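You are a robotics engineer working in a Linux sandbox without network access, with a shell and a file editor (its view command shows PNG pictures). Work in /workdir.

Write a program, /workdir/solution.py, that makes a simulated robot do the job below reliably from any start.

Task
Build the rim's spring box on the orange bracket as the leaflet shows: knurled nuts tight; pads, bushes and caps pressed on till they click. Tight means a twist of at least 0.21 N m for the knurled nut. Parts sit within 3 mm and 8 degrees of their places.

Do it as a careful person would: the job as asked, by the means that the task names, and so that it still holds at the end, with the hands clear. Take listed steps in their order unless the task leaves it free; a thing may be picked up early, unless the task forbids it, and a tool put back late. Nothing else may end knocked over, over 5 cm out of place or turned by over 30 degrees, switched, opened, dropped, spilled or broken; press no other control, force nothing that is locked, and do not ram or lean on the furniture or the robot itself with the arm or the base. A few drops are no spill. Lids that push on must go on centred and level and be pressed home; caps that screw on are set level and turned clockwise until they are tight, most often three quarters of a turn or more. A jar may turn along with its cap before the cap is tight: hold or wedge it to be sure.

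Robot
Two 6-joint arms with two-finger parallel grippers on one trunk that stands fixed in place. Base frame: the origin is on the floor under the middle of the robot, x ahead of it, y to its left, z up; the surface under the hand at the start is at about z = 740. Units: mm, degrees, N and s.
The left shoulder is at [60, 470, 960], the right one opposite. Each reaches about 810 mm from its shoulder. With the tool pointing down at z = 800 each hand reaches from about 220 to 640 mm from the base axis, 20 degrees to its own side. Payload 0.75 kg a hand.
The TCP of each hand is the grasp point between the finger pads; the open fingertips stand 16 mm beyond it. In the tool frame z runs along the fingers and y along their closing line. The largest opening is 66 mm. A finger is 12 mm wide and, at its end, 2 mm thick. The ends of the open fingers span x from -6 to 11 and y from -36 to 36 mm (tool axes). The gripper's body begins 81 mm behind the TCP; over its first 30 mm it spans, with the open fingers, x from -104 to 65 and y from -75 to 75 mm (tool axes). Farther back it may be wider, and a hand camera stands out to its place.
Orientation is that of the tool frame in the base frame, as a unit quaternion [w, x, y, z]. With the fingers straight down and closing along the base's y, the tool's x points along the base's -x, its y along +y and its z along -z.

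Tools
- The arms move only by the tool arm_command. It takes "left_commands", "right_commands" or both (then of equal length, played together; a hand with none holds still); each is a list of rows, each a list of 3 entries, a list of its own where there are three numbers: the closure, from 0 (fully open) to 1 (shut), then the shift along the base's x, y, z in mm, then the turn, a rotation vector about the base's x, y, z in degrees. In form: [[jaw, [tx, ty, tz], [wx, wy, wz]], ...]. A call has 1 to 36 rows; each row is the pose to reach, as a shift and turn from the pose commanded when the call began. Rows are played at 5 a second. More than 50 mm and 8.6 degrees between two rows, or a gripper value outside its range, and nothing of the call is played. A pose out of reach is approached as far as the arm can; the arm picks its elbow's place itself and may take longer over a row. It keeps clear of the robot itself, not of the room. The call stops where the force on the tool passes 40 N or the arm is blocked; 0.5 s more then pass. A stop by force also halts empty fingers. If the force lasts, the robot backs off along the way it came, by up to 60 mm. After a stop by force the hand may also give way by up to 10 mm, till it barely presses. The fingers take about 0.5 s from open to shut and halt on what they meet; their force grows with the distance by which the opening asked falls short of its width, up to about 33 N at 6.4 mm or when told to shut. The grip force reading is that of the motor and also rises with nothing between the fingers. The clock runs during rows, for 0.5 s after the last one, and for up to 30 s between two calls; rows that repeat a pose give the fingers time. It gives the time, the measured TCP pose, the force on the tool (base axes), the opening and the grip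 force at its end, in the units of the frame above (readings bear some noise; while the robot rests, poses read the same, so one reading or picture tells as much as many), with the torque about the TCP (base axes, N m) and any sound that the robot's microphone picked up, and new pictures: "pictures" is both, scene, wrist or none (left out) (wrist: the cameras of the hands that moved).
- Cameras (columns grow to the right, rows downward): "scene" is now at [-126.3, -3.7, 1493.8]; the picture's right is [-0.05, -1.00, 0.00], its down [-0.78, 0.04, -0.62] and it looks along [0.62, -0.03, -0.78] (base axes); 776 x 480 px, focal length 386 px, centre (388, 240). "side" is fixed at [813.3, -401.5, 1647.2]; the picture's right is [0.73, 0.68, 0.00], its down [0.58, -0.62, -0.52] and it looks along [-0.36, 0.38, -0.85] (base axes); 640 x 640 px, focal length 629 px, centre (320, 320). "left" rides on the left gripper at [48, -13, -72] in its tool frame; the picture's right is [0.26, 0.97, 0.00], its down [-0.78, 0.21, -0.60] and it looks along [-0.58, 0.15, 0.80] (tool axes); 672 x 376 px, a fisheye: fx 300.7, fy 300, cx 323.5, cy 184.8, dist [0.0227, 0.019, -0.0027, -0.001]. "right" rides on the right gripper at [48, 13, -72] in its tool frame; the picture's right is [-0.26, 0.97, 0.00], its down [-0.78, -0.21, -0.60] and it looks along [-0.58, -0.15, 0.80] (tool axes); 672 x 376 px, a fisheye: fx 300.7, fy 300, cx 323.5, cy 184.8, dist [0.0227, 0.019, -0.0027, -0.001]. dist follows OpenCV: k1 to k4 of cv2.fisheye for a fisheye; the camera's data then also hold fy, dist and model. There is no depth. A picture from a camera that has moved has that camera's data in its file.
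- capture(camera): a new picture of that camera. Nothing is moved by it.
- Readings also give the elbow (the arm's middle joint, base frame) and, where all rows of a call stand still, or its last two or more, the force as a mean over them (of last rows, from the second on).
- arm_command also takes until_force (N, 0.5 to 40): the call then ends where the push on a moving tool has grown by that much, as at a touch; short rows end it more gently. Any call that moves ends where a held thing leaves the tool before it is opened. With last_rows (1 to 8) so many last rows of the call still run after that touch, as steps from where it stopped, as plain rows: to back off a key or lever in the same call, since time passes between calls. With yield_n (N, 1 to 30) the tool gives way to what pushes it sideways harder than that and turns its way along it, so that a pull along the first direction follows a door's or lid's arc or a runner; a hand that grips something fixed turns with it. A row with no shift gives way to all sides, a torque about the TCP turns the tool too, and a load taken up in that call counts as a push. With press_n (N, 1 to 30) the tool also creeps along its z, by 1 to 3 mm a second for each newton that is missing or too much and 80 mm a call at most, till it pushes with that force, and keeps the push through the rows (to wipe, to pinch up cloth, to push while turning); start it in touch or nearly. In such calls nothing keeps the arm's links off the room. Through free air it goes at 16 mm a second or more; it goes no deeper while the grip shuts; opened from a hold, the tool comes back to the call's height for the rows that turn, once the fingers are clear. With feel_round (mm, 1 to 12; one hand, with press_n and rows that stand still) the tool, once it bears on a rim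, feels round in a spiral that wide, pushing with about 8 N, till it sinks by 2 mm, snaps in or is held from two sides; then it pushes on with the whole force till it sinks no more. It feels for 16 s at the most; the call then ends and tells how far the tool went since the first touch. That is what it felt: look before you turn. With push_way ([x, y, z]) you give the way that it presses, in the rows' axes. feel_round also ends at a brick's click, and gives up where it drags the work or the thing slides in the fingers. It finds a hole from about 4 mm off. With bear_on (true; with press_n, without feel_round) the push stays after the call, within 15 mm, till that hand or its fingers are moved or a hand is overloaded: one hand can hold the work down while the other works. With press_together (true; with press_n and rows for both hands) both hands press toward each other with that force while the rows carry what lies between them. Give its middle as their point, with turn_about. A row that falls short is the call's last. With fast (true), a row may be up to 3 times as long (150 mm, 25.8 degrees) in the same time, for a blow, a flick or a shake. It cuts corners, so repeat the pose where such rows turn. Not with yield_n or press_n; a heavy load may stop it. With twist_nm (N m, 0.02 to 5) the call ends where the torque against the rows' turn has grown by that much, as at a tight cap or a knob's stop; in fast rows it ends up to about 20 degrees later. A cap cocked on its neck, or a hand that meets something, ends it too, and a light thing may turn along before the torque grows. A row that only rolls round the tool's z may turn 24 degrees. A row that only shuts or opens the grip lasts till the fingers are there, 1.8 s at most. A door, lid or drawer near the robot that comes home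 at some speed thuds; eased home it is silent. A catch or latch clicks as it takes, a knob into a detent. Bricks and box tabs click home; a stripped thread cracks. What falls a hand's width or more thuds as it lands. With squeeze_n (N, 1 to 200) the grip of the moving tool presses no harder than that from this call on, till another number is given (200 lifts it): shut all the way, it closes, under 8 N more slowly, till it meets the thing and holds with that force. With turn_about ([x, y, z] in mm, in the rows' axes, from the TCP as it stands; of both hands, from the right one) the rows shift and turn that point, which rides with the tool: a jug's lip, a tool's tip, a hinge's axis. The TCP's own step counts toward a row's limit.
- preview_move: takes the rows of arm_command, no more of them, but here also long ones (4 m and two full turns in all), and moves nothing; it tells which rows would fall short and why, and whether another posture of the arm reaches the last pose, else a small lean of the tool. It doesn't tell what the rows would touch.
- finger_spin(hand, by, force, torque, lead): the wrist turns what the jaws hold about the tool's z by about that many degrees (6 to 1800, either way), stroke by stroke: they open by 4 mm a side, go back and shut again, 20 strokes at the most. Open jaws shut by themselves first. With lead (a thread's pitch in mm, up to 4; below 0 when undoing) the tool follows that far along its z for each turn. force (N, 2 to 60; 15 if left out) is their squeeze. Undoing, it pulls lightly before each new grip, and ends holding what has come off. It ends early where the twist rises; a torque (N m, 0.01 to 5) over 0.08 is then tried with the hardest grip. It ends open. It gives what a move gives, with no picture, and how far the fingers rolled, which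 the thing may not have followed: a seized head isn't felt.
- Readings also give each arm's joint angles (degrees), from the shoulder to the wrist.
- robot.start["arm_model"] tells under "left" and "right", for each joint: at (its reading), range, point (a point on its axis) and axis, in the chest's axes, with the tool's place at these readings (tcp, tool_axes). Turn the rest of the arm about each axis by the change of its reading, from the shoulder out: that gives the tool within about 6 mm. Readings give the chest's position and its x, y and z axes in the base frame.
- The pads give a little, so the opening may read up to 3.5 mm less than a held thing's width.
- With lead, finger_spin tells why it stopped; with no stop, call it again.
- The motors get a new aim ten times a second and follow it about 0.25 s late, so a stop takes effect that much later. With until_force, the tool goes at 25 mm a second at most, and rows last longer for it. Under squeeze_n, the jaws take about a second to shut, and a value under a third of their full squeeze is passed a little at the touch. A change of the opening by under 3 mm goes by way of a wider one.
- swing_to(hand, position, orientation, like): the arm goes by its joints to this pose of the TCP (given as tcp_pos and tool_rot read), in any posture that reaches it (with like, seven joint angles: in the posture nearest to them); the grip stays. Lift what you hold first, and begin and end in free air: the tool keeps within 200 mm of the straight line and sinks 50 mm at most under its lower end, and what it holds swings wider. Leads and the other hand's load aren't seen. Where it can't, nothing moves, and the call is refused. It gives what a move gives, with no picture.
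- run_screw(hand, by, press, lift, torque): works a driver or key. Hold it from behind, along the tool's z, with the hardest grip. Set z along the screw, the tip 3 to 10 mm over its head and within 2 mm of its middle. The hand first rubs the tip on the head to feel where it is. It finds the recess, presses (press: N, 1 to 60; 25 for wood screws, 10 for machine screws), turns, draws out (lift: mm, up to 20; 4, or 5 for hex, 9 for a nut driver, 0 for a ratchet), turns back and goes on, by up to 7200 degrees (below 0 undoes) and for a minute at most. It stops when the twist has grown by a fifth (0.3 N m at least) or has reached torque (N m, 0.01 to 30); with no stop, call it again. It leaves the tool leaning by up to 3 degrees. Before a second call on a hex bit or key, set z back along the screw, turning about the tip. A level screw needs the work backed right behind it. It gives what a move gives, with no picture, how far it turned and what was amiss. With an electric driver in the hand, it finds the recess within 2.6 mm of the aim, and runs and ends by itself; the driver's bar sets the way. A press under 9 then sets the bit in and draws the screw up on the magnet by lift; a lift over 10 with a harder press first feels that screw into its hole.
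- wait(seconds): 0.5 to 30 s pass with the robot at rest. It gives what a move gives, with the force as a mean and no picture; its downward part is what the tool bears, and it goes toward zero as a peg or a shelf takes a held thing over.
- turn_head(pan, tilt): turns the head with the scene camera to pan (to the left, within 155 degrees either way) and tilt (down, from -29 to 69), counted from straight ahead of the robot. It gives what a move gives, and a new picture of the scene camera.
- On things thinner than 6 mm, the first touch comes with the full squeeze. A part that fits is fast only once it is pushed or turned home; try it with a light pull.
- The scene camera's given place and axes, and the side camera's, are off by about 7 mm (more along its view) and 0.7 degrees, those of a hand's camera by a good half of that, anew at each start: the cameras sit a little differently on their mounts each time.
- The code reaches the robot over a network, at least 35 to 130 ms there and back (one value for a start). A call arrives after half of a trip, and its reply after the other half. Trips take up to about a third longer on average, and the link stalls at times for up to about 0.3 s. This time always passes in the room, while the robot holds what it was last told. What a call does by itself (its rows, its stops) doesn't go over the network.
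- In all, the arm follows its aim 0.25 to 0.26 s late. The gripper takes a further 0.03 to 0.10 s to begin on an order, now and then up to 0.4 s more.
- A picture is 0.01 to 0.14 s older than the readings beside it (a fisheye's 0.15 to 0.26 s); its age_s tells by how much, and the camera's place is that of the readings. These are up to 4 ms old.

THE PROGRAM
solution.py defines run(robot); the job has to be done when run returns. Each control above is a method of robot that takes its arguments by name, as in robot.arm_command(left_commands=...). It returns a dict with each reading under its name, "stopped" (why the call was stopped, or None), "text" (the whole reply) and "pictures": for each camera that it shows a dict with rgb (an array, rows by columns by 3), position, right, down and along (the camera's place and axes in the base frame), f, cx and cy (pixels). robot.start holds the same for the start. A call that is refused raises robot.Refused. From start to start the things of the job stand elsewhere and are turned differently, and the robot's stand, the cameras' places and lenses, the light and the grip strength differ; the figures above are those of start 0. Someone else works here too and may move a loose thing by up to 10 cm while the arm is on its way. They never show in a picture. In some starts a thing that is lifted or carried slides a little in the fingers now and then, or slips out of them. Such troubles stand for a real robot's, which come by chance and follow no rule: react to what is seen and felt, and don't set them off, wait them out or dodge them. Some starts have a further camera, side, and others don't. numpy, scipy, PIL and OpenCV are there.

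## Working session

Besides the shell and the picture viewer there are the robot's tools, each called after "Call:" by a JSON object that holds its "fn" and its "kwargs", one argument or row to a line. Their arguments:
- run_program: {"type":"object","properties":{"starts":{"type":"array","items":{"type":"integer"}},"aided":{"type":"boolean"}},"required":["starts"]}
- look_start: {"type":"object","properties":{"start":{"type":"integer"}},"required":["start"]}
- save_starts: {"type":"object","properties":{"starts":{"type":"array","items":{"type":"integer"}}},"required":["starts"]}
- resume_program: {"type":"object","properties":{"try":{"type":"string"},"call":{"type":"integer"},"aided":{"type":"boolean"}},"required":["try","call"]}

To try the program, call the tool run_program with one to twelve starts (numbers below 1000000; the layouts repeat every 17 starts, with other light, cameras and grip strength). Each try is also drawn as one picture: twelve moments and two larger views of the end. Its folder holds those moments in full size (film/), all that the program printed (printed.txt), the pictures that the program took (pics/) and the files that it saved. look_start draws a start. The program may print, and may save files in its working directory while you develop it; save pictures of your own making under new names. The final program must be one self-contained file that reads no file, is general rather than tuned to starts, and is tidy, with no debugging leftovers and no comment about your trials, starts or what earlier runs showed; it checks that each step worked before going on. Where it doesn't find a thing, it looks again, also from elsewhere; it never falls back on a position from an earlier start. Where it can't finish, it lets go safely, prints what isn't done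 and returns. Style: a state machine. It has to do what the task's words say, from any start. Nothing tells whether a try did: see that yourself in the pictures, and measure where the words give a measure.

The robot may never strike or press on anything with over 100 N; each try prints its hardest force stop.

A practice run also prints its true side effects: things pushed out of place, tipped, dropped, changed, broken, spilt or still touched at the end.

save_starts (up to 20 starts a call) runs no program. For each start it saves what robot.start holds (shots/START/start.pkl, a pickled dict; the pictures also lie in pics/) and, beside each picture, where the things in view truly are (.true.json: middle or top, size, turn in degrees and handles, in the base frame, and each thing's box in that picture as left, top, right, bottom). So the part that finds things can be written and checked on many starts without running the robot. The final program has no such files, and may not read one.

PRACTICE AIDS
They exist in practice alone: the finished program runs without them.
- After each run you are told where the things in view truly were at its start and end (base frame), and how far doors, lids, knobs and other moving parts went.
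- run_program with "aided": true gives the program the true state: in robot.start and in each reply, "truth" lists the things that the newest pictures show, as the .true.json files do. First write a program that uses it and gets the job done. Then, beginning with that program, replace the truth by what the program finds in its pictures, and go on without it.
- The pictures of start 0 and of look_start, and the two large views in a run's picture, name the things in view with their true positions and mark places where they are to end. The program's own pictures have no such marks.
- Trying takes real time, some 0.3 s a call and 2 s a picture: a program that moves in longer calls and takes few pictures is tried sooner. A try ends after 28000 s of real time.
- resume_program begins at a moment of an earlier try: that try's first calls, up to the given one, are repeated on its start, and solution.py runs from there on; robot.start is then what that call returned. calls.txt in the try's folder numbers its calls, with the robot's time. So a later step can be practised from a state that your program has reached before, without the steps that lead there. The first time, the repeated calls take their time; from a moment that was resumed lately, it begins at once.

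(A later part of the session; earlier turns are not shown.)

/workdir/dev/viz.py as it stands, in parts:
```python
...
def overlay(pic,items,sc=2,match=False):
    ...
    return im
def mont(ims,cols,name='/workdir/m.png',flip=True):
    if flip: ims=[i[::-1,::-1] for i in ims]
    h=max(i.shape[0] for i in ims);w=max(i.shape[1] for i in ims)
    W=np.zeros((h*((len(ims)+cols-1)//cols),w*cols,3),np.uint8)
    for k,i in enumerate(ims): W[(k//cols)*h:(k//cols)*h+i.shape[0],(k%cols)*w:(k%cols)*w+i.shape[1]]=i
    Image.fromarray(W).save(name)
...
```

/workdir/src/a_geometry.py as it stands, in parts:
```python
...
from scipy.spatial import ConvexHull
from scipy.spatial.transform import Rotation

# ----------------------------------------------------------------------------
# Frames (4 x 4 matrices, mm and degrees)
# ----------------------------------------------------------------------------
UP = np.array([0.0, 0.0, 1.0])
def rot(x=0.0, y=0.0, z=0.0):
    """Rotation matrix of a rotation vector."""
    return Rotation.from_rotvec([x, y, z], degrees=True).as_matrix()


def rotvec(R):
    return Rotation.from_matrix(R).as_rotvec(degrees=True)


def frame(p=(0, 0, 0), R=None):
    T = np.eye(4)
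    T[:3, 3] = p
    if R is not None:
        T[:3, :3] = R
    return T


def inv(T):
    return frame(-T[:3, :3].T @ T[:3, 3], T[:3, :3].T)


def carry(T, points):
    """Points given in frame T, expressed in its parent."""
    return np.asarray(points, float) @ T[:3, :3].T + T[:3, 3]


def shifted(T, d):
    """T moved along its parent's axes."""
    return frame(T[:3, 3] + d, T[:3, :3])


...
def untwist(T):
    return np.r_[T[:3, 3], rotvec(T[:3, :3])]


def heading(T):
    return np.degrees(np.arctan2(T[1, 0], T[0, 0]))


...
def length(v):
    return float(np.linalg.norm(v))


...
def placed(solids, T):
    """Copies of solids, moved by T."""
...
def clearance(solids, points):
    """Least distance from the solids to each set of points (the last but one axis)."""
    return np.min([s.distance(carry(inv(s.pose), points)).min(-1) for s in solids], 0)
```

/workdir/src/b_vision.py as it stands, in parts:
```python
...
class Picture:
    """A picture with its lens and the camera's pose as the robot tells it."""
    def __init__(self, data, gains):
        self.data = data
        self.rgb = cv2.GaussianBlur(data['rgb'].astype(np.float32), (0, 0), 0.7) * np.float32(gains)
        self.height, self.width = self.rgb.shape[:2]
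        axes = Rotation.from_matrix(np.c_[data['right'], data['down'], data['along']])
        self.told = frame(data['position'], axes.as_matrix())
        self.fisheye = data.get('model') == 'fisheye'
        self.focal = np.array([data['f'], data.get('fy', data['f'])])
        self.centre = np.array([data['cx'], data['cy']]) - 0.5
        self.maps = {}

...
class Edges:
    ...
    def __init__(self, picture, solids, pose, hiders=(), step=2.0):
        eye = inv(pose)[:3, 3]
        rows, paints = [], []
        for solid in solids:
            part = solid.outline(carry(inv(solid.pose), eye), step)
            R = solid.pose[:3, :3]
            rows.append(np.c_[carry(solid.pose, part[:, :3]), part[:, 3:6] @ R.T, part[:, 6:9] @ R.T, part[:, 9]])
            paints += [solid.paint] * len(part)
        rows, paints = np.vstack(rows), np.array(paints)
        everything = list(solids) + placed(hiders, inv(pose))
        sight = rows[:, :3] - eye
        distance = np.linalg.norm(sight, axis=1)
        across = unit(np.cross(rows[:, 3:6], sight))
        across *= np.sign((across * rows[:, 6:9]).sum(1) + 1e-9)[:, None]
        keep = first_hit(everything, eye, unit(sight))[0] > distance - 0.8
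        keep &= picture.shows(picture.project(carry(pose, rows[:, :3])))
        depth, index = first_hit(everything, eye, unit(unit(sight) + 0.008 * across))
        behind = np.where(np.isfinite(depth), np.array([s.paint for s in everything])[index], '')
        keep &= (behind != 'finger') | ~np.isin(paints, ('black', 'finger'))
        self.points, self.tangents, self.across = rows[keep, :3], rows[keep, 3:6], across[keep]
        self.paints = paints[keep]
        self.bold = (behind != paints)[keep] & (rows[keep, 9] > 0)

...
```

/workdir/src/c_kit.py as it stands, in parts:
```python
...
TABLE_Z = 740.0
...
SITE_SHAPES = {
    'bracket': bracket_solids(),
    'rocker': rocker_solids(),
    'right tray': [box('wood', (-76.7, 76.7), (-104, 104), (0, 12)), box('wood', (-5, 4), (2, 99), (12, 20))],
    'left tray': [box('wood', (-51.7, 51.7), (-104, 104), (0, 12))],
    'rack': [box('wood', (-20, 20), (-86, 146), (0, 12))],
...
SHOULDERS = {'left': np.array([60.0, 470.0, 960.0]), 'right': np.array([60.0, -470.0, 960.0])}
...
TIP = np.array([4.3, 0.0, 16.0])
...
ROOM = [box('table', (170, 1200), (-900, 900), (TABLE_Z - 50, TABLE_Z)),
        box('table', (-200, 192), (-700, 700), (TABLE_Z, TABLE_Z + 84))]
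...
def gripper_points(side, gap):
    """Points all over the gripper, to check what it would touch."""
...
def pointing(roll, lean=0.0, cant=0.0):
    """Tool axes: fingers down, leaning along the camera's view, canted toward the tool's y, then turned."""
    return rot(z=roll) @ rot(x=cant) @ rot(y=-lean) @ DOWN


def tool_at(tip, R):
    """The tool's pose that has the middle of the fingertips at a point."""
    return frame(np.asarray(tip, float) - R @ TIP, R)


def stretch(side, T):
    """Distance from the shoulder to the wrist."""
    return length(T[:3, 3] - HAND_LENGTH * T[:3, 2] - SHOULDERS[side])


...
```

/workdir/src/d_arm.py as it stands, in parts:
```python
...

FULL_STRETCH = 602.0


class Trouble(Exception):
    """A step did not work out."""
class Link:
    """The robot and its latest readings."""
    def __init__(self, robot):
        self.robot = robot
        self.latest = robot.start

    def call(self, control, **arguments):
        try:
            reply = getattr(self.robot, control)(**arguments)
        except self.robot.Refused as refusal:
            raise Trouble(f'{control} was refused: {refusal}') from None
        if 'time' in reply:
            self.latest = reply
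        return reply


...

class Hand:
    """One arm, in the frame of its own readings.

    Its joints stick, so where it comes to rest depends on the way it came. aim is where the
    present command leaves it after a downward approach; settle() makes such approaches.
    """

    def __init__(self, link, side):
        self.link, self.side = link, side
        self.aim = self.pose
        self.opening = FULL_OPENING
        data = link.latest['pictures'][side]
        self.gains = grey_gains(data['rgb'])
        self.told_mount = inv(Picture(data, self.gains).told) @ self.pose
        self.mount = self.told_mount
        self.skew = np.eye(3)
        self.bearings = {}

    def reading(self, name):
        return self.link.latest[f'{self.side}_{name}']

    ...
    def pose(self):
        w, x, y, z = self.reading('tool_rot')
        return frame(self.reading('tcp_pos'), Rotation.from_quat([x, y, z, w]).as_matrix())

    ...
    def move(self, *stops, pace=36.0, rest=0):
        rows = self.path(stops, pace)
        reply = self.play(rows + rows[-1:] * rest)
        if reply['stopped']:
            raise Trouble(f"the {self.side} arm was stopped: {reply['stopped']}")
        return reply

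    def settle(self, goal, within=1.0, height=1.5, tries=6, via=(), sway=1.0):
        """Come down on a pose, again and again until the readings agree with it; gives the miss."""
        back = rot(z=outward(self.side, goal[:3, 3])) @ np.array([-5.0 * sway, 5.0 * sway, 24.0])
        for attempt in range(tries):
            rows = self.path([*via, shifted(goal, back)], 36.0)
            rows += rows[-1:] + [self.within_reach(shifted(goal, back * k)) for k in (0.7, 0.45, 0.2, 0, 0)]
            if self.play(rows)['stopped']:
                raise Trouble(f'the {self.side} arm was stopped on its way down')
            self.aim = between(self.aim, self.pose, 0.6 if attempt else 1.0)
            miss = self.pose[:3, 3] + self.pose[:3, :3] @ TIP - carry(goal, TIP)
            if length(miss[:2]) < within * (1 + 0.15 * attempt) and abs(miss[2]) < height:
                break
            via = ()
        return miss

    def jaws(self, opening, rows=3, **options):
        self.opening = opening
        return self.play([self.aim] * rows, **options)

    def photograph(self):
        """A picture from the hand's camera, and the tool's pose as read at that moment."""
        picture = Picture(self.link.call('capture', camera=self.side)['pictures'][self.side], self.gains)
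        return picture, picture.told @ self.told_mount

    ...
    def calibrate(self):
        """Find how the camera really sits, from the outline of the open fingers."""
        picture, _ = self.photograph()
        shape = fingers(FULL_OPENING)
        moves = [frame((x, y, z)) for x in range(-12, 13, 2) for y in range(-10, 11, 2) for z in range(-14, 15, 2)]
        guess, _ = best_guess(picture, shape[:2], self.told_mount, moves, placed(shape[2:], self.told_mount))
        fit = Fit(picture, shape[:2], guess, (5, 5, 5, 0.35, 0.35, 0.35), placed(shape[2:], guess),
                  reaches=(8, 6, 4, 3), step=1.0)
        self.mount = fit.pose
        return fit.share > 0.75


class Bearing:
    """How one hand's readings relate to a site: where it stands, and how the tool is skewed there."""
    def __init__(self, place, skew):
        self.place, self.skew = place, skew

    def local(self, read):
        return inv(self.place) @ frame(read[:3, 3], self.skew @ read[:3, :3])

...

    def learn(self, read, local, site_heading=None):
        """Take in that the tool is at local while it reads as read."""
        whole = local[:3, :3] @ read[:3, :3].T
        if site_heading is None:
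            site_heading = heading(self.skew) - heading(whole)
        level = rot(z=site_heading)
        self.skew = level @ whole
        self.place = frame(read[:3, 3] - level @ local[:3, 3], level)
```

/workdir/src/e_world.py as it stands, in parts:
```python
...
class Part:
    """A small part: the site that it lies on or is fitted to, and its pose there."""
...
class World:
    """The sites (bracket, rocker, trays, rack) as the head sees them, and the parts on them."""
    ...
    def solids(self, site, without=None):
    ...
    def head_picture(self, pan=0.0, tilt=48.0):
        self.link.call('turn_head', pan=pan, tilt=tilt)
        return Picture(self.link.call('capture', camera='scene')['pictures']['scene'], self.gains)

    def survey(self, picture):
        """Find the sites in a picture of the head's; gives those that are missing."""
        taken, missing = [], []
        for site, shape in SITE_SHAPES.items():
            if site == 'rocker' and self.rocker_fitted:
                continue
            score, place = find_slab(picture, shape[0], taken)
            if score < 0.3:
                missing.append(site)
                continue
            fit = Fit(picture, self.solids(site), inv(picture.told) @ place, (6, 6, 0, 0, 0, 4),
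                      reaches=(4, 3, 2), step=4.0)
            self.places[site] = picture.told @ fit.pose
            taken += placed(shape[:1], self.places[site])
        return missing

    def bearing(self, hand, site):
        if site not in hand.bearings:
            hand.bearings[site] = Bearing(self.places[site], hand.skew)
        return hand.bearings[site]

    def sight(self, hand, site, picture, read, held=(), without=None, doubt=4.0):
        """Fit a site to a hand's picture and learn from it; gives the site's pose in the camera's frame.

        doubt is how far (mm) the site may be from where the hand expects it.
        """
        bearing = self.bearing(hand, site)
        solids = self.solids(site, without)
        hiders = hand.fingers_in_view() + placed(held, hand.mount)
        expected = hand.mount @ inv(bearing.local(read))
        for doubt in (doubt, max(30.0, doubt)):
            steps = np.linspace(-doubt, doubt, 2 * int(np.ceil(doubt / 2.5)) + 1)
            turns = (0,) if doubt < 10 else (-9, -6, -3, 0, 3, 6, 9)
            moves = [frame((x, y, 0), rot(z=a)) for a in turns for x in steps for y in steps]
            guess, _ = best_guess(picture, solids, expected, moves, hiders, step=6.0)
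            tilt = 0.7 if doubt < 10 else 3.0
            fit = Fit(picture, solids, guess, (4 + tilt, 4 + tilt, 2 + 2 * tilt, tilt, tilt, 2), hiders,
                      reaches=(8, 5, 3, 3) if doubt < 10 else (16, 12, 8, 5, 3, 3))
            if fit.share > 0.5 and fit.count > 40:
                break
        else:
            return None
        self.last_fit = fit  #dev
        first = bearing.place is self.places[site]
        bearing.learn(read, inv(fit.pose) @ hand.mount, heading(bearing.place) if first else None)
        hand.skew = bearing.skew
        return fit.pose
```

```bash
cd /workdir; cat > dev/hooks.py <<'EOF'
"""dev-only logging"""
import pickle, numpy as np, time
np.set_printoptions(precision=1,suppress=True,linewidth=220)
N=[0]; LINK=[None]
def log(*a):
    t=LINK[0].latest['time'] if LINK[0] else 0
    with open('log.txt','a') as f: print(f'[{t:6.1f} #{LINK[0].calls if LINK[0] else 0}]',*a,file=f)
def keep(tag,picture,items,**more):
    N[0]+=1
    name=f'v{N[0]:03d}_{tag.replace(" ","_")}'
    pickle.dump(dict(data=picture.data,gains=picture.gains,items=items,**more),open(name+'.pkl','wb'))
    return name
EOF
cat > dev/show.py <<'EOF'
"""show.py rundir cols scale [crop=x0,y0,x1,y1] [raw] ids... -> m.png"""
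import sys,glob; sys.path.insert(0,'/workdir/dev')
from viz import *
from e_world import *
run=glob.glob(f'/workdir/runs/{sys.argv[1]}*')[0]; cols=int(sys.argv[2]); sc=float(sys.argv[3]); ims=[]; crop=None; raw=False
for a in sys.argv[4:]:
    if a.startswith('crop='): crop=[int(v) for v in a[5:].split(',')]; continue
    if a=='raw': raw=True; continue
    if a=='over': raw=False; continue
    r=run
    if ':' in a: r=glob.glob(f'/workdir/runs/{a.split(":")[0]}*')[0]; a=a.split(':')[1]
    f=glob.glob(f'{r}/v{int(a):03d}_*.pkl')[0]; d=pickle.load(open(f,'rb'))
    pic=Picture(d['data'],d['gains']); S=max(sc,1)
    im=overlay(pic,[] if raw else d['items'],S)
    if pic.fisheye: im=im[::-1,::-1]
    if crop: im=im[int(crop[1]*S):int(crop[3]*S),int(crop[0]*S):int(crop[2]*S)]
    im=np.ascontiguousarray(im)
    if sc<1: im=cv2.resize(im,None,fx=sc,fy=sc,interpolation=cv2.INTER_AREA)
    cv2.putText(im,f.split('/')[-1][:-4],(4,14),0,0.45,(255,255,0),1); ims.append(im)
mont(ims,cols,flip=False)
EOF
python3 - <<'EOF'
import re
p='/workdir/src/a_geometry.py'; s=open(p).read()
s=s.replace("from scipy.spatial.transform import Rotation\n","from scipy.spatial.transform import Rotation\nimport sys; sys.path.insert(0, '/workdir/dev')  #dev\nfrom hooks import log, keep, LINK  #dev\n",1); open(p,'w').write(s)
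p='/workdir/src/b_vision.py'; s=open(p).read()
s=s.replace("        self.data = data\n","        self.data = data\n        self.gains = gains  #dev\n",1)
s=s.replace("keep = first_hit","shown = first_hit").replace("keep &=","shown &=").replace("[keep","[shown")
open(p,'w').write(s)
p='/workdir/src/d_arm.py'; s=open(p).read()
s=s.replace("        self.latest = robot.start\n","        self.latest = robot.start\n        LINK[0] = self; self.calls = 0  #dev\n",1)
s=s.replace("    def call(self, control, **arguments):\n","    def call(self, control, **arguments):\n        self.calls += 1  #dev\n",1)
s=s.replace("""            miss = self.pose[:3, 3] + self.pose[:3, :3] @ TIP - carry(goal, TIP)
""","""            miss = carry(self.pose, TIP) - carry(goal, TIP)
            log('   settle', miss, rotvec(self.pose[:3, :3] @ goal[:3, :3].T))  #dev
""")
s=s.replace("""    def jaws(self""","""    def travel(self, goal, **tolerance):
        \"\"\"Go up, over everything on the table, and come down on a pose.\"\"\"
        return self.settle(goal, via=[raised(self.aim), raised(goal)], **tolerance)

    def park(self):
        spot = frame(PARKING[self.side], pointing(0))
        if length(self.aim[:3, 3] - spot[:3, 3]) > 5:
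            self.move(raised(self.aim), spot)

    def jaws(self""")
s=s.replace("""class Hand:""","""def raised(T, height=CARRY_Z):
    return shifted(T, max(height - T[2, 3], 0) * UP)


class Hand:""")
s=s.replace("FULL_STRETCH = 602.0\n","FULL_STRETCH = 602.0\nCARRY_Z = 925.0\nPARKING = {'left': (350.0, 350.0, 1000.0), 'right': (400.0, -350.0, 1000.0)}\n")
s=s.replace("        self.skew = np.eye(3)\n","        self.skew = np.eye(3)\n        self.offset = np.zeros(3)\n")
s=s.replace("        self.mount = fit.pose\n","        self.mount = fit.pose\n        log(self.side, 'mount', untwist(inv(self.told_mount) @ fit.pose), round(fit.share, 2), keep('cal', picture, [(shape, fit.pose)]))  #dev\n")
open(p,'w').write(s)
p='/workdir/src/e_world.py'; s=open(p).read()
s=s.replace("""            taken += placed(shape[:1], self.places[site])
""","""            taken += placed(shape[:1], self.places[site])
            log('survey', site, self.places[site][:2, 3], round(heading(self.places[site]), 1), round(score, 2), round(fit.share, 2))  #dev
        keep('survey', picture, [(self.solids(s), inv(picture.told) @ p) for s, p in self.places.items()])  #dev
""")
s=s.replace("Bearing(self.places[site], hand.skew)","Bearing(shifted(self.places[site], hand.offset), hand.skew)")
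s=s.replace("""        else:
            return None
        self.last_fit = fit  #dev
        first = bearing.place is self.places[site]
        bearing.learn(read, inv(fit.pose) @ hand.mount, heading(bearing.place) if first else None)
        hand.skew = bearing.skew
""","""        else:
            log('sight failed', site, fit.share, fit.count, keep('lost ' + site, picture, [(solids, fit.pose, hiders)], expected=expected))  #dev
            return None
        log('  sight', site, untwist(inv(expected) @ fit.pose), 'share', round(fit.share, 2), fit.count, 'spread', fit.spread.round(2).tolist(), keep(site, picture, [(solids, fit.pose, hiders)], read=read, mount=hand.mount, gap=hand.gap))  #dev
        bearing.learn(read, inv(fit.pose) @ hand.mount)
        hand.skew, hand.offset = bearing.skew, bearing.place[:3, 3] - self.places[site][:3, 3]
""")
open(p,'w').write(s)
p='/workdir/src/d_arm.py'; s=open(p).read()
s=s.replace("""        self.place, self.skew = place, skew
""","""        self.place, self.skew, self.known = place, skew, False
""")
s=s.replace('''    def learn(self, read, local, site_heading=None):
        """Take in that the tool is at local while it reads as read."""
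        whole = local[:3, :3] @ read[:3, :3].T
        if site_heading is None:
            site_heading = heading(self.skew) - heading(whole)
        level = rot(z=site_heading)
''','''    def learn(self, read, local):
        """Take in that the tool is at local while it reads as read."""
        whole = local[:3, :3] @ read[:3, :3].T
        level = rot(z=heading(self.skew) - heading(whole) if self.known else heading(self.place))
        self.known = True
''')
open(p,'w').write(s)
EOF
cat > src/f_plans.py <<'EOF'
from e_world import *  #dev

# ----------------------------------------------------------------------------
# Planning
# ----------------------------------------------------------------------------

EASY_STRETCH = 585.0


def footprint(slab, step=12.0):
    """Points round the edge of a base plate."""
    return np.vstack([a + np.outer(np.linspace(0, 1, 2 + int(length(b - a) / step)), b - a)
                      for a, b, _, _ in slab.edges if a[2] == b[2] > 0])


def slide_path(world, goal):
    """Places of the bracket from where it stands to goal (x, y, heading), keeping off the trays."""
    start = world.places['bracket']
    first = np.array([start[0, 3], start[1, 3], heading(start)])
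    others = [solid for site, place in world.places.items() if site != 'bracket'
              for solid in placed(SITE_SHAPES[site][:1], place)]
    edge = footprint(SITE_SHAPES['bracket'][0]) * [1, 1, 0.5]
    changes = np.array([(0, y, a) for y in range(-39, 40, 3) for a in range(-21, 22, 3)], float)
    effort = ((changes[:, None] - changes) ** 2).sum(2) * 0.05
    count = max(2, int(abs(goal[0] - first[0]) / 15))
    straight = [first + (np.asarray(goal) - first) * (k + 1) / count for k in range(count)]
    middle = len(changes) // 2
    cost, choices = np.where(np.arange(len(changes)) == middle, 0, np.inf), []
    for spot in straight:
        points = np.array([carry(standing(*(spot + change)), edge) for change in changes])
        total = cost + effort
        choices.append(total.argmin(1))
        cost = total.min(1) + np.maximum(25 - clearance(others, points), 0) ** 2 * 0.1
    index, path = middle, []
    for spot, choice in zip(straight[::-1], choices[::-1]):
        path.insert(0, standing(*(spot + changes[index])))
        index = choice[index]
    return path


def standing(x, y, turn):
    return frame((x, y, TABLE_Z), rot(z=turn))
EOF
cat > src/g_job.py <<'EOF'
from f_plans import *  #dev

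WORK_SPOT = (315.0, 0.0, 0.0)


class Job:
    def __init__(self, robot):
        self.link = Link(robot)
        self.hands = {side: Hand(self.link, side) for side in SHOULDERS}
        self.world = World(self.link)

    def look(self, hand, site, doubt=4.0, **more):
        picture, read = hand.photograph()
        seen = self.world.sight(hand, site, picture, read, doubt=doubt, **more)
        if seen is None:
            raise Trouble(f'the {site} is not where it was')
        return picture, seen

    def survey(self):
        for hand in self.hands.values():
            hand.park()
        return self.world.survey(self.world.head_picture())

    def drag(self, goal):
        world = self.world
        place = world.places['bracket']
        options = []
        for side, way in (('left', 1), ('right', -1)):
            for lean in range(0, 50, 3):
                grip = tool_at((-50, 52 * way, 27), pointing(0, lean))
                if stretch(side, place @ grip) < EASY_STRETCH:
                    options.append((lean, side, grip))
                    break
        lean, side, grip = min(options, key=lambda option: option[0])
        hand = self.hands[side]
        log('drag', side, lean)  #dev
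        hand.bearings.pop('bracket', None)
        bearing = world.bearing(hand, 'bracket')
        hand.opening = 36
        hand.travel(bearing.read(shifted(grip, (-20, 0, 85))), within=8, height=8)
        self.look(hand, 'bracket', 30)
        hand.settle(bearing.read(shifted(grip, (0, 0, 35))), within=3, height=3)
        self.look(hand, 'bracket')
        hand.settle(bearing.read(grip), within=2, height=2)
        hand.jaws(0)
        log('gap', hand.gap)  #dev
        self.look(hand, 'bracket')
        body = gripper_points(side, 36)
        path = [p for p in slide_path(world, goal) if clearance(ROOM[1:], carry(p @ grip, body)) > 14]
        log([(round(p[0, 3]), round(p[1, 3]), round(heading(p))) for p in path])  #dev
        held = inv(shifted(place, hand.offset)) @ hand.aim
        hand.move(*[shifted(p, hand.offset) @ held for p in path], pace=8, rest=2)
        log('dragged', untwist(inv(hand.aim) @ hand.pose), hand.reading('force'), hand.gap)  #dev
        world.places['bracket'] = path[-1]
        hand.bearings.pop('bracket')
        self.look(hand, 'bracket', 30)
        hand.jaws(36)
        hand.park()
EOF
cat > solution.py <<'EOF'
import sys; sys.path.insert(0,'/workdir/src')
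from g_job import *
def run(robot):
    j=Job(robot)
    for h in j.hands.values(): h.park()
    for h in j.hands.values(): h.calibrate()
    j.survey()
    for k in range(2):
        j.drag(WORK_SPOT)
        j.survey()
EOF
python3 -c "
import sys; sys.path.insert(0,'src'); import g_job"
```

```text
(no output)
```

Call:
{"fn": "run_program", "kwargs": {
  "starts": [0,10]
}}

```text
start 0: the program ran to its end; ended at 61 s after 33 calls; force stops 0; side effects: none; picture: runs/009_start0/film.png
truly, at the start (base frame, mm): rim bracket middle [587.0, 13.0, 794.0], turned -82.0 degrees; rocker plate middle [647.0, 245.0, 754.0], turned -95.0 degrees; hinge pin middle [671.0, -267.0, 770.0], turned 0.0 degrees; spring cup middle [471.0, 290.0, 757.0], turned -117.0 degrees; coil spring middle [574.0, -196.0, 774.0], turned -99.0 degrees; spring keeper middle [559.0, -295.0, 758.0], turned -99.0 degrees; keeper washer middle [521.0, -188.0, 761.0], turned -99.0 degrees; spring cup middle [448.0, 245.0, 757.0], turned -117.0 degrees; coil spring middle [566.0, -245.0, 774.0], turned -29.0 degrees; spring keeper middle [551.0, -344.0, 758.0], turned -99.0 degrees; keeper washer middle [514.0, -238.0, 761.0], turned -99.0 degrees; pin cap middle [670.0, -147.0, 770.0], turned 0.0 degrees; bump pad middle [447.0, 358.0, 760.0], turned -117.0 degrees; mounting bush middle [402.0, 269.0, 759.0], turned -117.0 degrees; knurled nut middle [507.0, -287.0, 758.0], turned -99.0 degrees; thread cap middle [463.0, -230.0, 759.0], turned -99.0 degrees
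truly, at the end (base frame, mm): rim bracket middle [330.0, 0.0, 794.0], turned -88.0 degrees; rocker plate middle [647.0, 245.0, 754.0], turned -95.0 degrees; hinge pin middle [671.0, -267.0, 770.0], turned 0.0 degrees; spring cup middle [471.0, 290.0, 757.0], turned -117.0 degrees; coil spring middle [574.0, -196.0, 774.0], turned -99.0 degrees; spring keeper middle [559.0, -295.0, 758.0], turned -99.0 degrees; keeper washer middle [521.0, -188.0, 761.0], turned -99.0 degrees; spring cup middle [448.0, 245.0, 757.0], turned -117.0 degrees; coil spring middle [566.0, -245.0, 774.0], turned -29.0 degrees; spring keeper middle [551.0, -344.0, 758.0], turned -99.0 degrees; keeper washer middle [514.0, -238.0, 761.0], turned -99.0 degrees; pin cap middle [670.0, -147.0, 770.0], turned 0.0 degrees; bump pad middle [447.0, 358.0, 760.0], turned -117.0 degrees; mounting bush middle [402.0, 269.0, 759.0], turned -117.0 degrees; knurled nut middle [507.0, -287.0, 758.0], turned -99.0 degrees; thread cap middle [463.0, -230.0, 759.0], turned -99.0 degrees

start 10: the program ran to its end; ended at 70 s after 37 calls; force stops 0; side effects: none; picture: runs/009_start10/film.png
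truly, at the start (base frame, mm): rim bracket middle [619.0, 29.0, 794.0], turned -89.0 degrees; rocker plate middle [651.0, 238.0, 754.0], turned -99.0 degrees; hinge pin middle [628.0, -278.0, 770.0], turned 14.0 degrees; spring cup middle [483.0, 246.0, 757.0], turned -95.0 degrees; coil spring middle [482.0, -114.0, 774.0], turned -80.0 degrees; spring keeper middle [499.0, -213.0, 758.0], turned -80.0 degrees; keeper washer middle [430.0, -123.0, 761.0], turned -80.0 degrees; spring cup middle [479.0, 196.0, 757.0], turned -95.0 degrees; coil spring middle [490.0, -163.0, 774.0], turned -10.0 degrees; spring keeper middle [507.0, -262.0, 758.0], turned -80.0 degrees; keeper washer middle [438.0, -172.0, 761.0], turned -80.0 degrees; pin cap middle [600.0, -162.0, 770.0], turned 14.0 degrees; bump pad middle [435.0, 300.0, 760.0], turned -95.0 degrees; mounting bush middle [427.0, 201.0, 759.0], turned -95.0 degrees; knurled nut middle [447.0, -221.0, 758.0], turned -80.0 degrees; thread cap middle [387.0, -181.0, 759.0], turned -80.0 degrees
truly, at the end (base frame, mm): rim bracket middle [347.0, 16.0, 794.0], turned -83.0 degrees; rocker plate middle [651.0, 238.0, 754.0], turned -99.0 degrees; hinge pin middle [628.0, -278.0, 770.0], turned 14.0 degrees; spring cup middle [432.0, 248.0, 757.0], turned -125.0 degrees; coil spring middle [482.0, -114.0, 774.0], turned -80.0 degrees; spring keeper middle [499.0, -213.0, 758.0], turned -80.0 degrees; keeper washer middle [430.0, -123.0, 761.0], turned -80.0 degrees; spring cup middle [403.0, 209.0, 757.0], turned -127.0 degrees; coil spring middle [490.0, -163.0, 774.0], turned -10.0 degrees; spring keeper middle [507.0, -262.0, 758.0], turned -80.0 degrees; keeper washer middle [438.0, -172.0, 761.0], turned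 -80.0 degrees; pin cap middle [600.0, -162.0, 770.0], turned 14.0 degrees; bump pad middle [420.0, 318.0, 760.0], turned -126.0 degrees; mounting bush middle [361.0, 238.0, 759.0], turned -126.0 degrees; knurled nut middle [447.0, -221.0, 758.0], turned -80.0 degrees; thread cap middle [387.0, -181.0, 759.0], turned -80.0 degrees
```

```bash
cd /workdir; cat runs/009_start0/log.txt runs/009_start10/log.txt | cut -c1-330
```

```text
[   4.5 #3] left mount [ 1.7  2.2 -3.4  0.3  0.  -0.2] 0.97 v001_cal
[   4.5 #4] right mount [ 0.7  1.  -1.9 -0.3 -0.1 -0.1] 0.92 v002_cal
[   6.3 #6] survey bracket [600.9  21.7] 8.2 0.87 0.63
[   6.3 #6] survey rocker [657.9 257.9] -4.4 0.9 0.83
[   6.3 #6] survey right tray [ 524.4 -258.4] -8.6 0.66 0.9
[   6.3 #6] survey left tray [448.5 290.8] -26.1 0.69 0.92
[   6.3 #6] survey rack [ 690.8 -262.4] 0.7 0.84 0.84
[   6.3 #6] drag left 21
[  12.6 #7]    settle [-2.2  2.9 -1.2] [-0.1  0.4 -0. ]
[  12.6 #8]   sight bracket [-18.8  -5.4  -1.1  -2.1   2.5   2.5] share 0.66 220 spread [0.25, 0.11, 0.24, 0.14, 0.17, 0.13] v004_bracket
[  16.6 #9]    settle [-0.6  1.6 -2. ] [ 0.6 -0.1 -0.1]
[  16.6 #10]   sight bracket [ 0.6  0.7  0.3 -0.1 -0.   0.1] share 0.9 244 spread [0.14, 0.08, 0.12, 0.09, 0.11, 0.09] v005_bracket
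[  18.9 #11]    settle [-0.5  1.5 -1. ] [0.  0.1 0.2]
[  20.3 #12] gap 3.8
[  20.3 #13]   sight bracket [ 0.4  0.5  0.3  0.  -0.   0.2] share 0.95 124 spread [0.13, 0.12, 0.16, 0.11, 0.17, 0.11] v006_bracket
[  20.3 #13] [(586, 21, 8), (571, 19, 7), (556, 18, 7), (541, 17, 6), (526, 16, 6), (511, 15, 6), (496, 14, 5), (481, 13, 5), (465, 11, 4), (450, 10, 4), (435, 9, 3), (420, 8, 3), (405, 7, 3), (390, 6, 2), (375, 5, 2), (360, 3, 1)]
[  28.9 #14] dragged [-18.5   4.6   5.6  -0.8  -0.9  -2.1] [7.4, -6.7, -1.7] 3.8
[  28.9 #15]   sight bracket [22.  10.8 -0.4  1.1 -0.1  4. ] share 0.96 127 spread [0.13, 0.11, 0.16, 0.11, 0.17, 0.11] v007_bracket
[  35.4 #19] survey bracket [376.3   9.3] 4.2 0.87 0.68
[  35.4 #19] survey rocker [658.  257.9] -3.9 0.9 0.84
[  35.4 #19] survey right tray [ 524.6 -258.4] -8.5 0.66 0.89
[  35.4 #19] survey left tray [448.7 290.9] -26.2 0.69 0.94
[  35.4 #19] survey rack [ 690.9 -262.4] 0.6 0.84 0.8
[  35.4 #19] drag left 0
[  41.2 #20]    settle [ 4.2 -3.7  7.6] [-0.6 -0.9  0.2]
[  41.2 #21]   sight bracket [-19.8  -9.6   2.2  -0.1   0.4  -3.9] share 0.79 217 spread [0.16, 0.11, 0.23, 0.16, 0.21, 0.11] v009_bracket
[  45.4 #22]    settle [-1.8  2.1 -0.8] [0.1 0.2 0.2]
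[  45.4 #23]   sight bracket [ 1.2  0.6  0.2  0.  -0.3  0.4] share 0.86 238 spread [0.11, 0.09, 0.16, 0.12, 0.14, 0.09] v010_bracket
[  47.7 #24]    settle [-2.2  2.7 -1.8] [0.4 0.3 0. ]
[  49.6 #25]    settle [ 0.5 -0.3  0.2] [-0.1 -0.   0.1]
[  51.2 #26] gap 3.8
[  51.2 #27]   sight bracket [ 0.5 -0.2  0.2  0.1 -0.2  0.2] share 0.96 128 spread [0.11, 0.13, 0.2, 0.13, 0.21, 0.11] v011_bracket
[  51.2 #27] [(361, 7, 3), (346, 5, 2), (330, 2, 1), (315, 0, 0)]
[  54.3 #28] dragged [-23.    3.4  -1.1   0.4  -0.9  -2.7] [8.6, -3.2, 3.5] 3.8
[  54.3 #29]   sight bracket [24.9  6.8 -0.1  0.2 -0.   3.2] share 0.95 126 spread [0.12, 0.14, 0.22, 0.14, 0.24, 0.12] v012_bracket
[  61.4 #33] survey bracket [339.5   6. ] 2.3 0.91 0.67
[  61.4 #33] survey rocker [657.9 257.9] -3.9 0.9 0.84
[  61.4 #33] survey right tray [ 524.6 -258.4] -8.5 0.66 0.9
[  61.4 #33] survey left tray [448.5 290.9] -26.0 0.69 0.93
[  61.4 #33] survey rack [ 690.9 -262.3] 0.7 0.84 0.83
[   4.1 #3] left mount [-1.5  0.3  2.6  0.4  0.1 -0.2] 0.97 v001_cal
[   4.1 #4] right mount [-4.8  1.6 -4.8  0.1 -0.1 -0.3] 0.98 v002_cal
[   6.0 #6] survey bracket [603.1  21.6] 1.7 0.91 0.74
[   6.0 #6] survey rocker [623.6 227.3] -8.0 0.92 0.91
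[   6.0 #6] survey right tray [ 432.  -199.8] 9.4 0.73 0.89
[   6.0 #6] survey left tray [440.8 212.5] -4.3 0.73 0.78
[   6.0 #6] survey rack [ 613.7 -278.9] 14.5 0.66 0.81
[   6.0 #6] drag left 21
[  12.3 #7]    settle [-1.9  1.2  1.2] [-0.  -0.1 -0.4]
[  12.3 #8]   sight bracket [13.6  1.   2.2 -2.   0.3 -0.8] share 0.77 260 spread [0.21, 0.1, 0.2, 0.11, 0.16, 0.11] v004_bracket
[  16.8 #9]    settle [-1.1  2.7 -4.6] [0.3 0.6 0.4]
[  18.8 #10]    settle [0.5 0.3 0.5] [ 0.  -0.   0.1]
[  18.8 #11]   sight bracket [ 0.9  0.   0.9 -0.1 -0.2  0. ] share 0.84 226 spread [0.15, 0.09, 0.13, 0.1, 0.12, 0.09] v005_bracket
[  21.2 #12]    settle [-1.4  1.6  1.2] [-0.1 -0.1  0.1]
[  23.2 #13]    settle [ 2.2 -1.  -1.3] [ 0.3 -0.1 -0.4]
[  25.2 #14]    settle [0.5 0.2 0.3] [-0.1 -0.2 -0.1]
[  26.6 #15] gap 3.9
[  26.6 #16]   sight bracket [-0.1  0.   0.1  0.1  0.   0.2] share 0.95 136 spread [0.13, 0.12, 0.15, 0.11, 0.15, 0.11] v006_bracket
[  26.6 #16] [(588, 20, -7), (573, 19, -17), (558, 15, -20), (542, 11, -20), (527, 7, -5), (512, 9, -2), (497, 11, 1), (482, 10, 1), (467, 8, 4), (451, 10, 1), (436, 9, 1), (421, 11, 1), (406, 13, -2), (391, 9, 0), (376, 5, 3), (360, 0, 6)]
[  37.4 #18] dragged [-7.5  6.5  5.1 -1.  -0.4 -2.1] [-0.2, 4.8, 0.4] 4.0
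[  37.4 #19]   sight bracket [13.6  9.9 -2.8  0.4  0.8  4. ] share 0.93 143 spread [0.12, 0.11, 0.15, 0.1, 0.16, 0.11] v007_bracket
[  44.1 #23] survey bracket [384.2  11.7] 9.0 0.89 0.64
[  44.1 #23] survey rocker [623.7 227.2] -8.0 0.92 0.95
[  44.1 #23] survey right tray [ 432.  -199.7] 9.4 0.73 0.88
[  44.1 #23] survey left tray [385.2 230.5] -36.9 0.73 0.72
[  44.1 #23] survey rack [ 613.8 -278.9] 14.5 0.66 0.81
[  44.1 #23] drag left 0
[  49.6 #24]    settle [ 4.5 -2.4  6.5] [ 0.  -0.9  0.4]
[  49.6 #25]   sight bracket [-22.  -10.    2.6  -0.4  -0.4  -2.7] share 0.83 209 spread [0.15, 0.11, 0.23, 0.17, 0.22, 0.11] v009_bracket
[  53.5 #26]    settle [-0.   1.  -1.1] [-0.1 -0.1 -0.1]
[  53.5 #27]   sight bracket [ 0.7  0.5 -0.1  0.  -0.1  0.2] share 0.81 229 spread [0.11, 0.09, 0.17, 0.15, 0.15, 0.09] v010_bracket
[  55.8 #28]    settle [-5.4  1.7 -2.4] [0.5 0.6 0.2]
[  57.8 #29]    settle [ 1.8 -0.7  0.1] [-0.2 -0.1  0. ]
[  59.2 #30] gap 3.8
[  59.2 #31]   sight bracket [ 0.4 -1.   0.3 -0.  -0.1  0.2] share 0.96 137 spread [0.1, 0.13, 0.16, 0.13, 0.17, 0.11] v011_bracket
[  59.2 #31] [(367, 6, 10), (350, 3, 7), (332, 0, 8), (315, 0, 0)]
[  62.8 #32] dragged [-17.3   4.5   0.2   0.4  -0.9  -3.3] [7.9, -4.9, 3.2] 4.1
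[  62.8 #33]   sight bracket [23.1 10.8 -0.2  0.  -0.   7.6] share 0.92 177 spread [0.07, 0.12, 0.19, 0.14, 0.19, 0.08] v012_bracket
[  69.8 #37] survey bracket [339.5   9.1] 7.4 0.88 0.65
[  69.8 #37] survey rocker [623.7 227.1] -8.1 0.92 0.95
[  69.8 #37] survey right tray [ 432.  -199.8] 9.4 0.73 0.88
[  69.8 #37] survey left tray [385.1 230.5] -36.9 0.73 0.72
[  69.8 #37] survey rack [ 613.9 -279. ] 14.5 0.67 0.81
```

View /workdir/runs/009_start10/film.png

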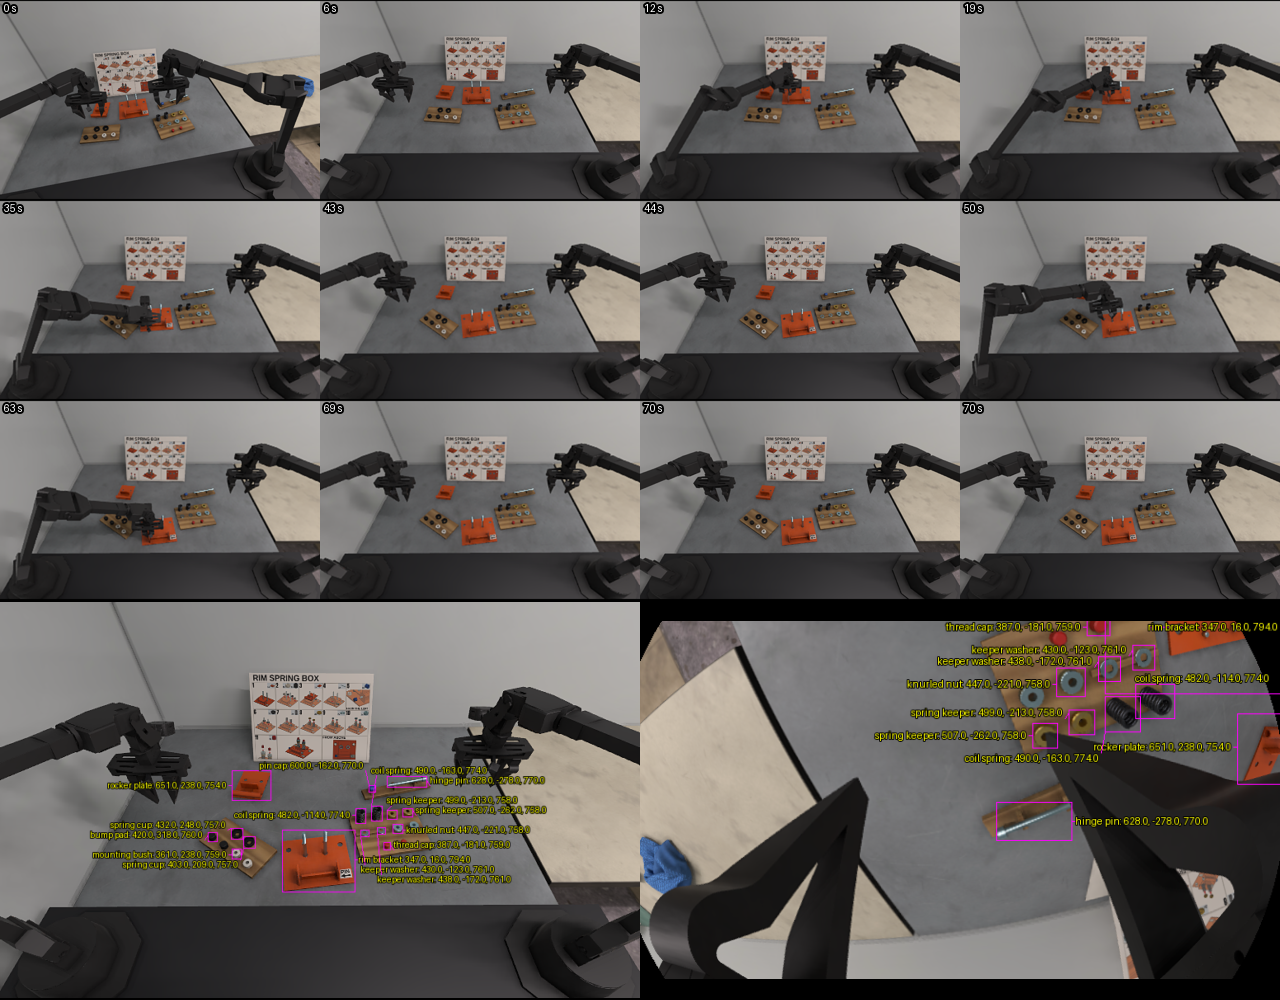

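```bash
cd /workdir
cat > dev/lays.py <<'EOF'
import sys,json,glob; sys.path.insert(0,'/workdir/src')
from f_plans import *
def truth_places(s):
    th={}
    for f in glob.glob(f'/workdir/shots/{s}/pics/*.true.json'):
        for t in json.load(open(f))['things']: th[(t['name'],tuple(t['centre']))]=t
    by=lambda n:[t for k,t in th.items() if k[0]==n]
    P={}
    b=by('rim bracket')[0]; P['bracket']=standing(*b['centre'][:2],b['yaw']+90)
    b=by('rocker plate')[0]; P['rocker']=standing(*b['centre'][:2],b['yaw']+90)@frame((-5,0,0))
    c=by('spring cup'); P['left tray']=standing(*np.mean([t['centre'][:2] for t in c],0),c[0]['yaw']+90)@frame((-26,0,0))
    c=by('spring keeper'); P['right tray']=standing(*np.mean([t['centre'][:2] for t in c],0),c[0]['yaw']+90)@frame((-53.3,50,0))
    b=by('hinge pin')[0]; P['rack']=standing(*b['centre'][:2],b['yaw'])
    return P
def world(s):
    w=object.__new__(World); w.places=truth_places(s); w.rocker_fitted=False
    w.parts=[Part(name, kind.tray, slot) for name, kind in KINDS.items() for slot in kind.slots]
    return w
EOF
cat > dev/t_corr.py <<'EOF'
from lays import *
im=np.full((3*330,6*330,3),255,np.uint8)
for s in range(17):
    w=world(s); path=slide_path(w,(315,0,0))
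    edge=footprint(SITE_SHAPES['bracket'][0],4)*[1,1,.5]
    out=[]
    for site in ('left tray','right tray','rack','rocker'):
        o=placed(SITE_SHAPES[site][:1],w.places[site])
        out.append(min(clearance(o,carry(p,edge)) for p in path))
    print(s,np.round(out),[(round(p[1,3]),round(heading(p))) for p in path[::3]])
    def draw(site,T,c):
        sl=SITE_SHAPES[site][0]
        for a,b,_,_ in sl.edges:
            q=carry(T,[a,b]); px=lambda v:(int((s%6)*330+165-v[1]*.4),int((s//6)*330+330-(v[0]-150)*.45))
            cv2.line(im,px(q[0]),px(q[1]),c,1)
    for k,T in w.places.items(): draw(k,T,(0,0,0))
    draw('bracket',path[-1],(0,0,255))
    cv2.putText(im,str(s),((s%6)*330+5,(s//6)*330+20),0,.6,(255,0,0))
cv2.imwrite('/workdir/m.png',im)
EOF
cd dev; python3 t_corr.py
```

```text
0 [48. 50. 45. 84.] [(12, 8), (10, 6), (8, 5), (6, 4), (4, 2), (1, 1)]
1 [25. 20. 88. 31.] [(30, -7), (24, -2), (22, -1), (25, 3), (20, 7), (11, 6)]
2 [76. 24. 39. 92.] [(-4, 8), (-3, 6), (-2, 3), (-1, 0), (0, -2)]
3 [18. 18. 58. 55.] [(8, 2), (6, 2), (2, -4), (3, -3), (-1, 6), (0, 0)]
4 [55. 32. 33. 41.] [(27, 5), (22, 4), (18, 3), (13, 2), (9, 2), (4, 1), (0, 0)]
5 [37. 30. 44. 71.] [(8, -5), (6, -4), (4, -3), (3, -2), (2, -1), (0, 0)]
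6 [75. 45. 76. 66.] [(13, 2), (10, 1), (7, 1), (4, 1), (1, 0)]
7 [54. 42. 52. 82.] [(28, -8), (23, -6), (18, -5), (13, -4), (8, -2), (3, -1)]
8 [31. 34. 50. 29.] [(26, 8), (20, 6), (14, 4), (8, 3), (2, 1)]
9 [49. 31. 68. 92.] [(25, -2), (20, -1), (14, -1), (9, -1), (4, 0)]
10 [ 5.  5. 53. 60.] [(22, 4), (23, 22), (16, -2), (14, 4), (13, 3), (3, 9), (1, 9)]
11 [41. 40. 84. 87.] [(24, -23), (19, -18), (14, -13), (9, -8), (3, -3)]
12 [42. 24. 92. 64.] [(7, -1), (6, 0), (4, 1), (2, -1), (1, 0)]
13 [69. 51. 74. 56.] [(17, 13), (14, 11), (11, 9), (8, 6), (5, 4), (2, 2)]
14 [64. 55. 71. 86.] [(15, 11), (12, 9), (9, 7), (6, 4), (3, 2), (0, 0)]
15 [34. 22. 70. 71.] [(29, 8), (24, 6), (18, 5), (13, 3), (7, 2), (2, 0)]
16 [24. 43. 77. 98.] [(14, 1), (10, 1), (6, 0), (2, 0), (-2, 0)]
```

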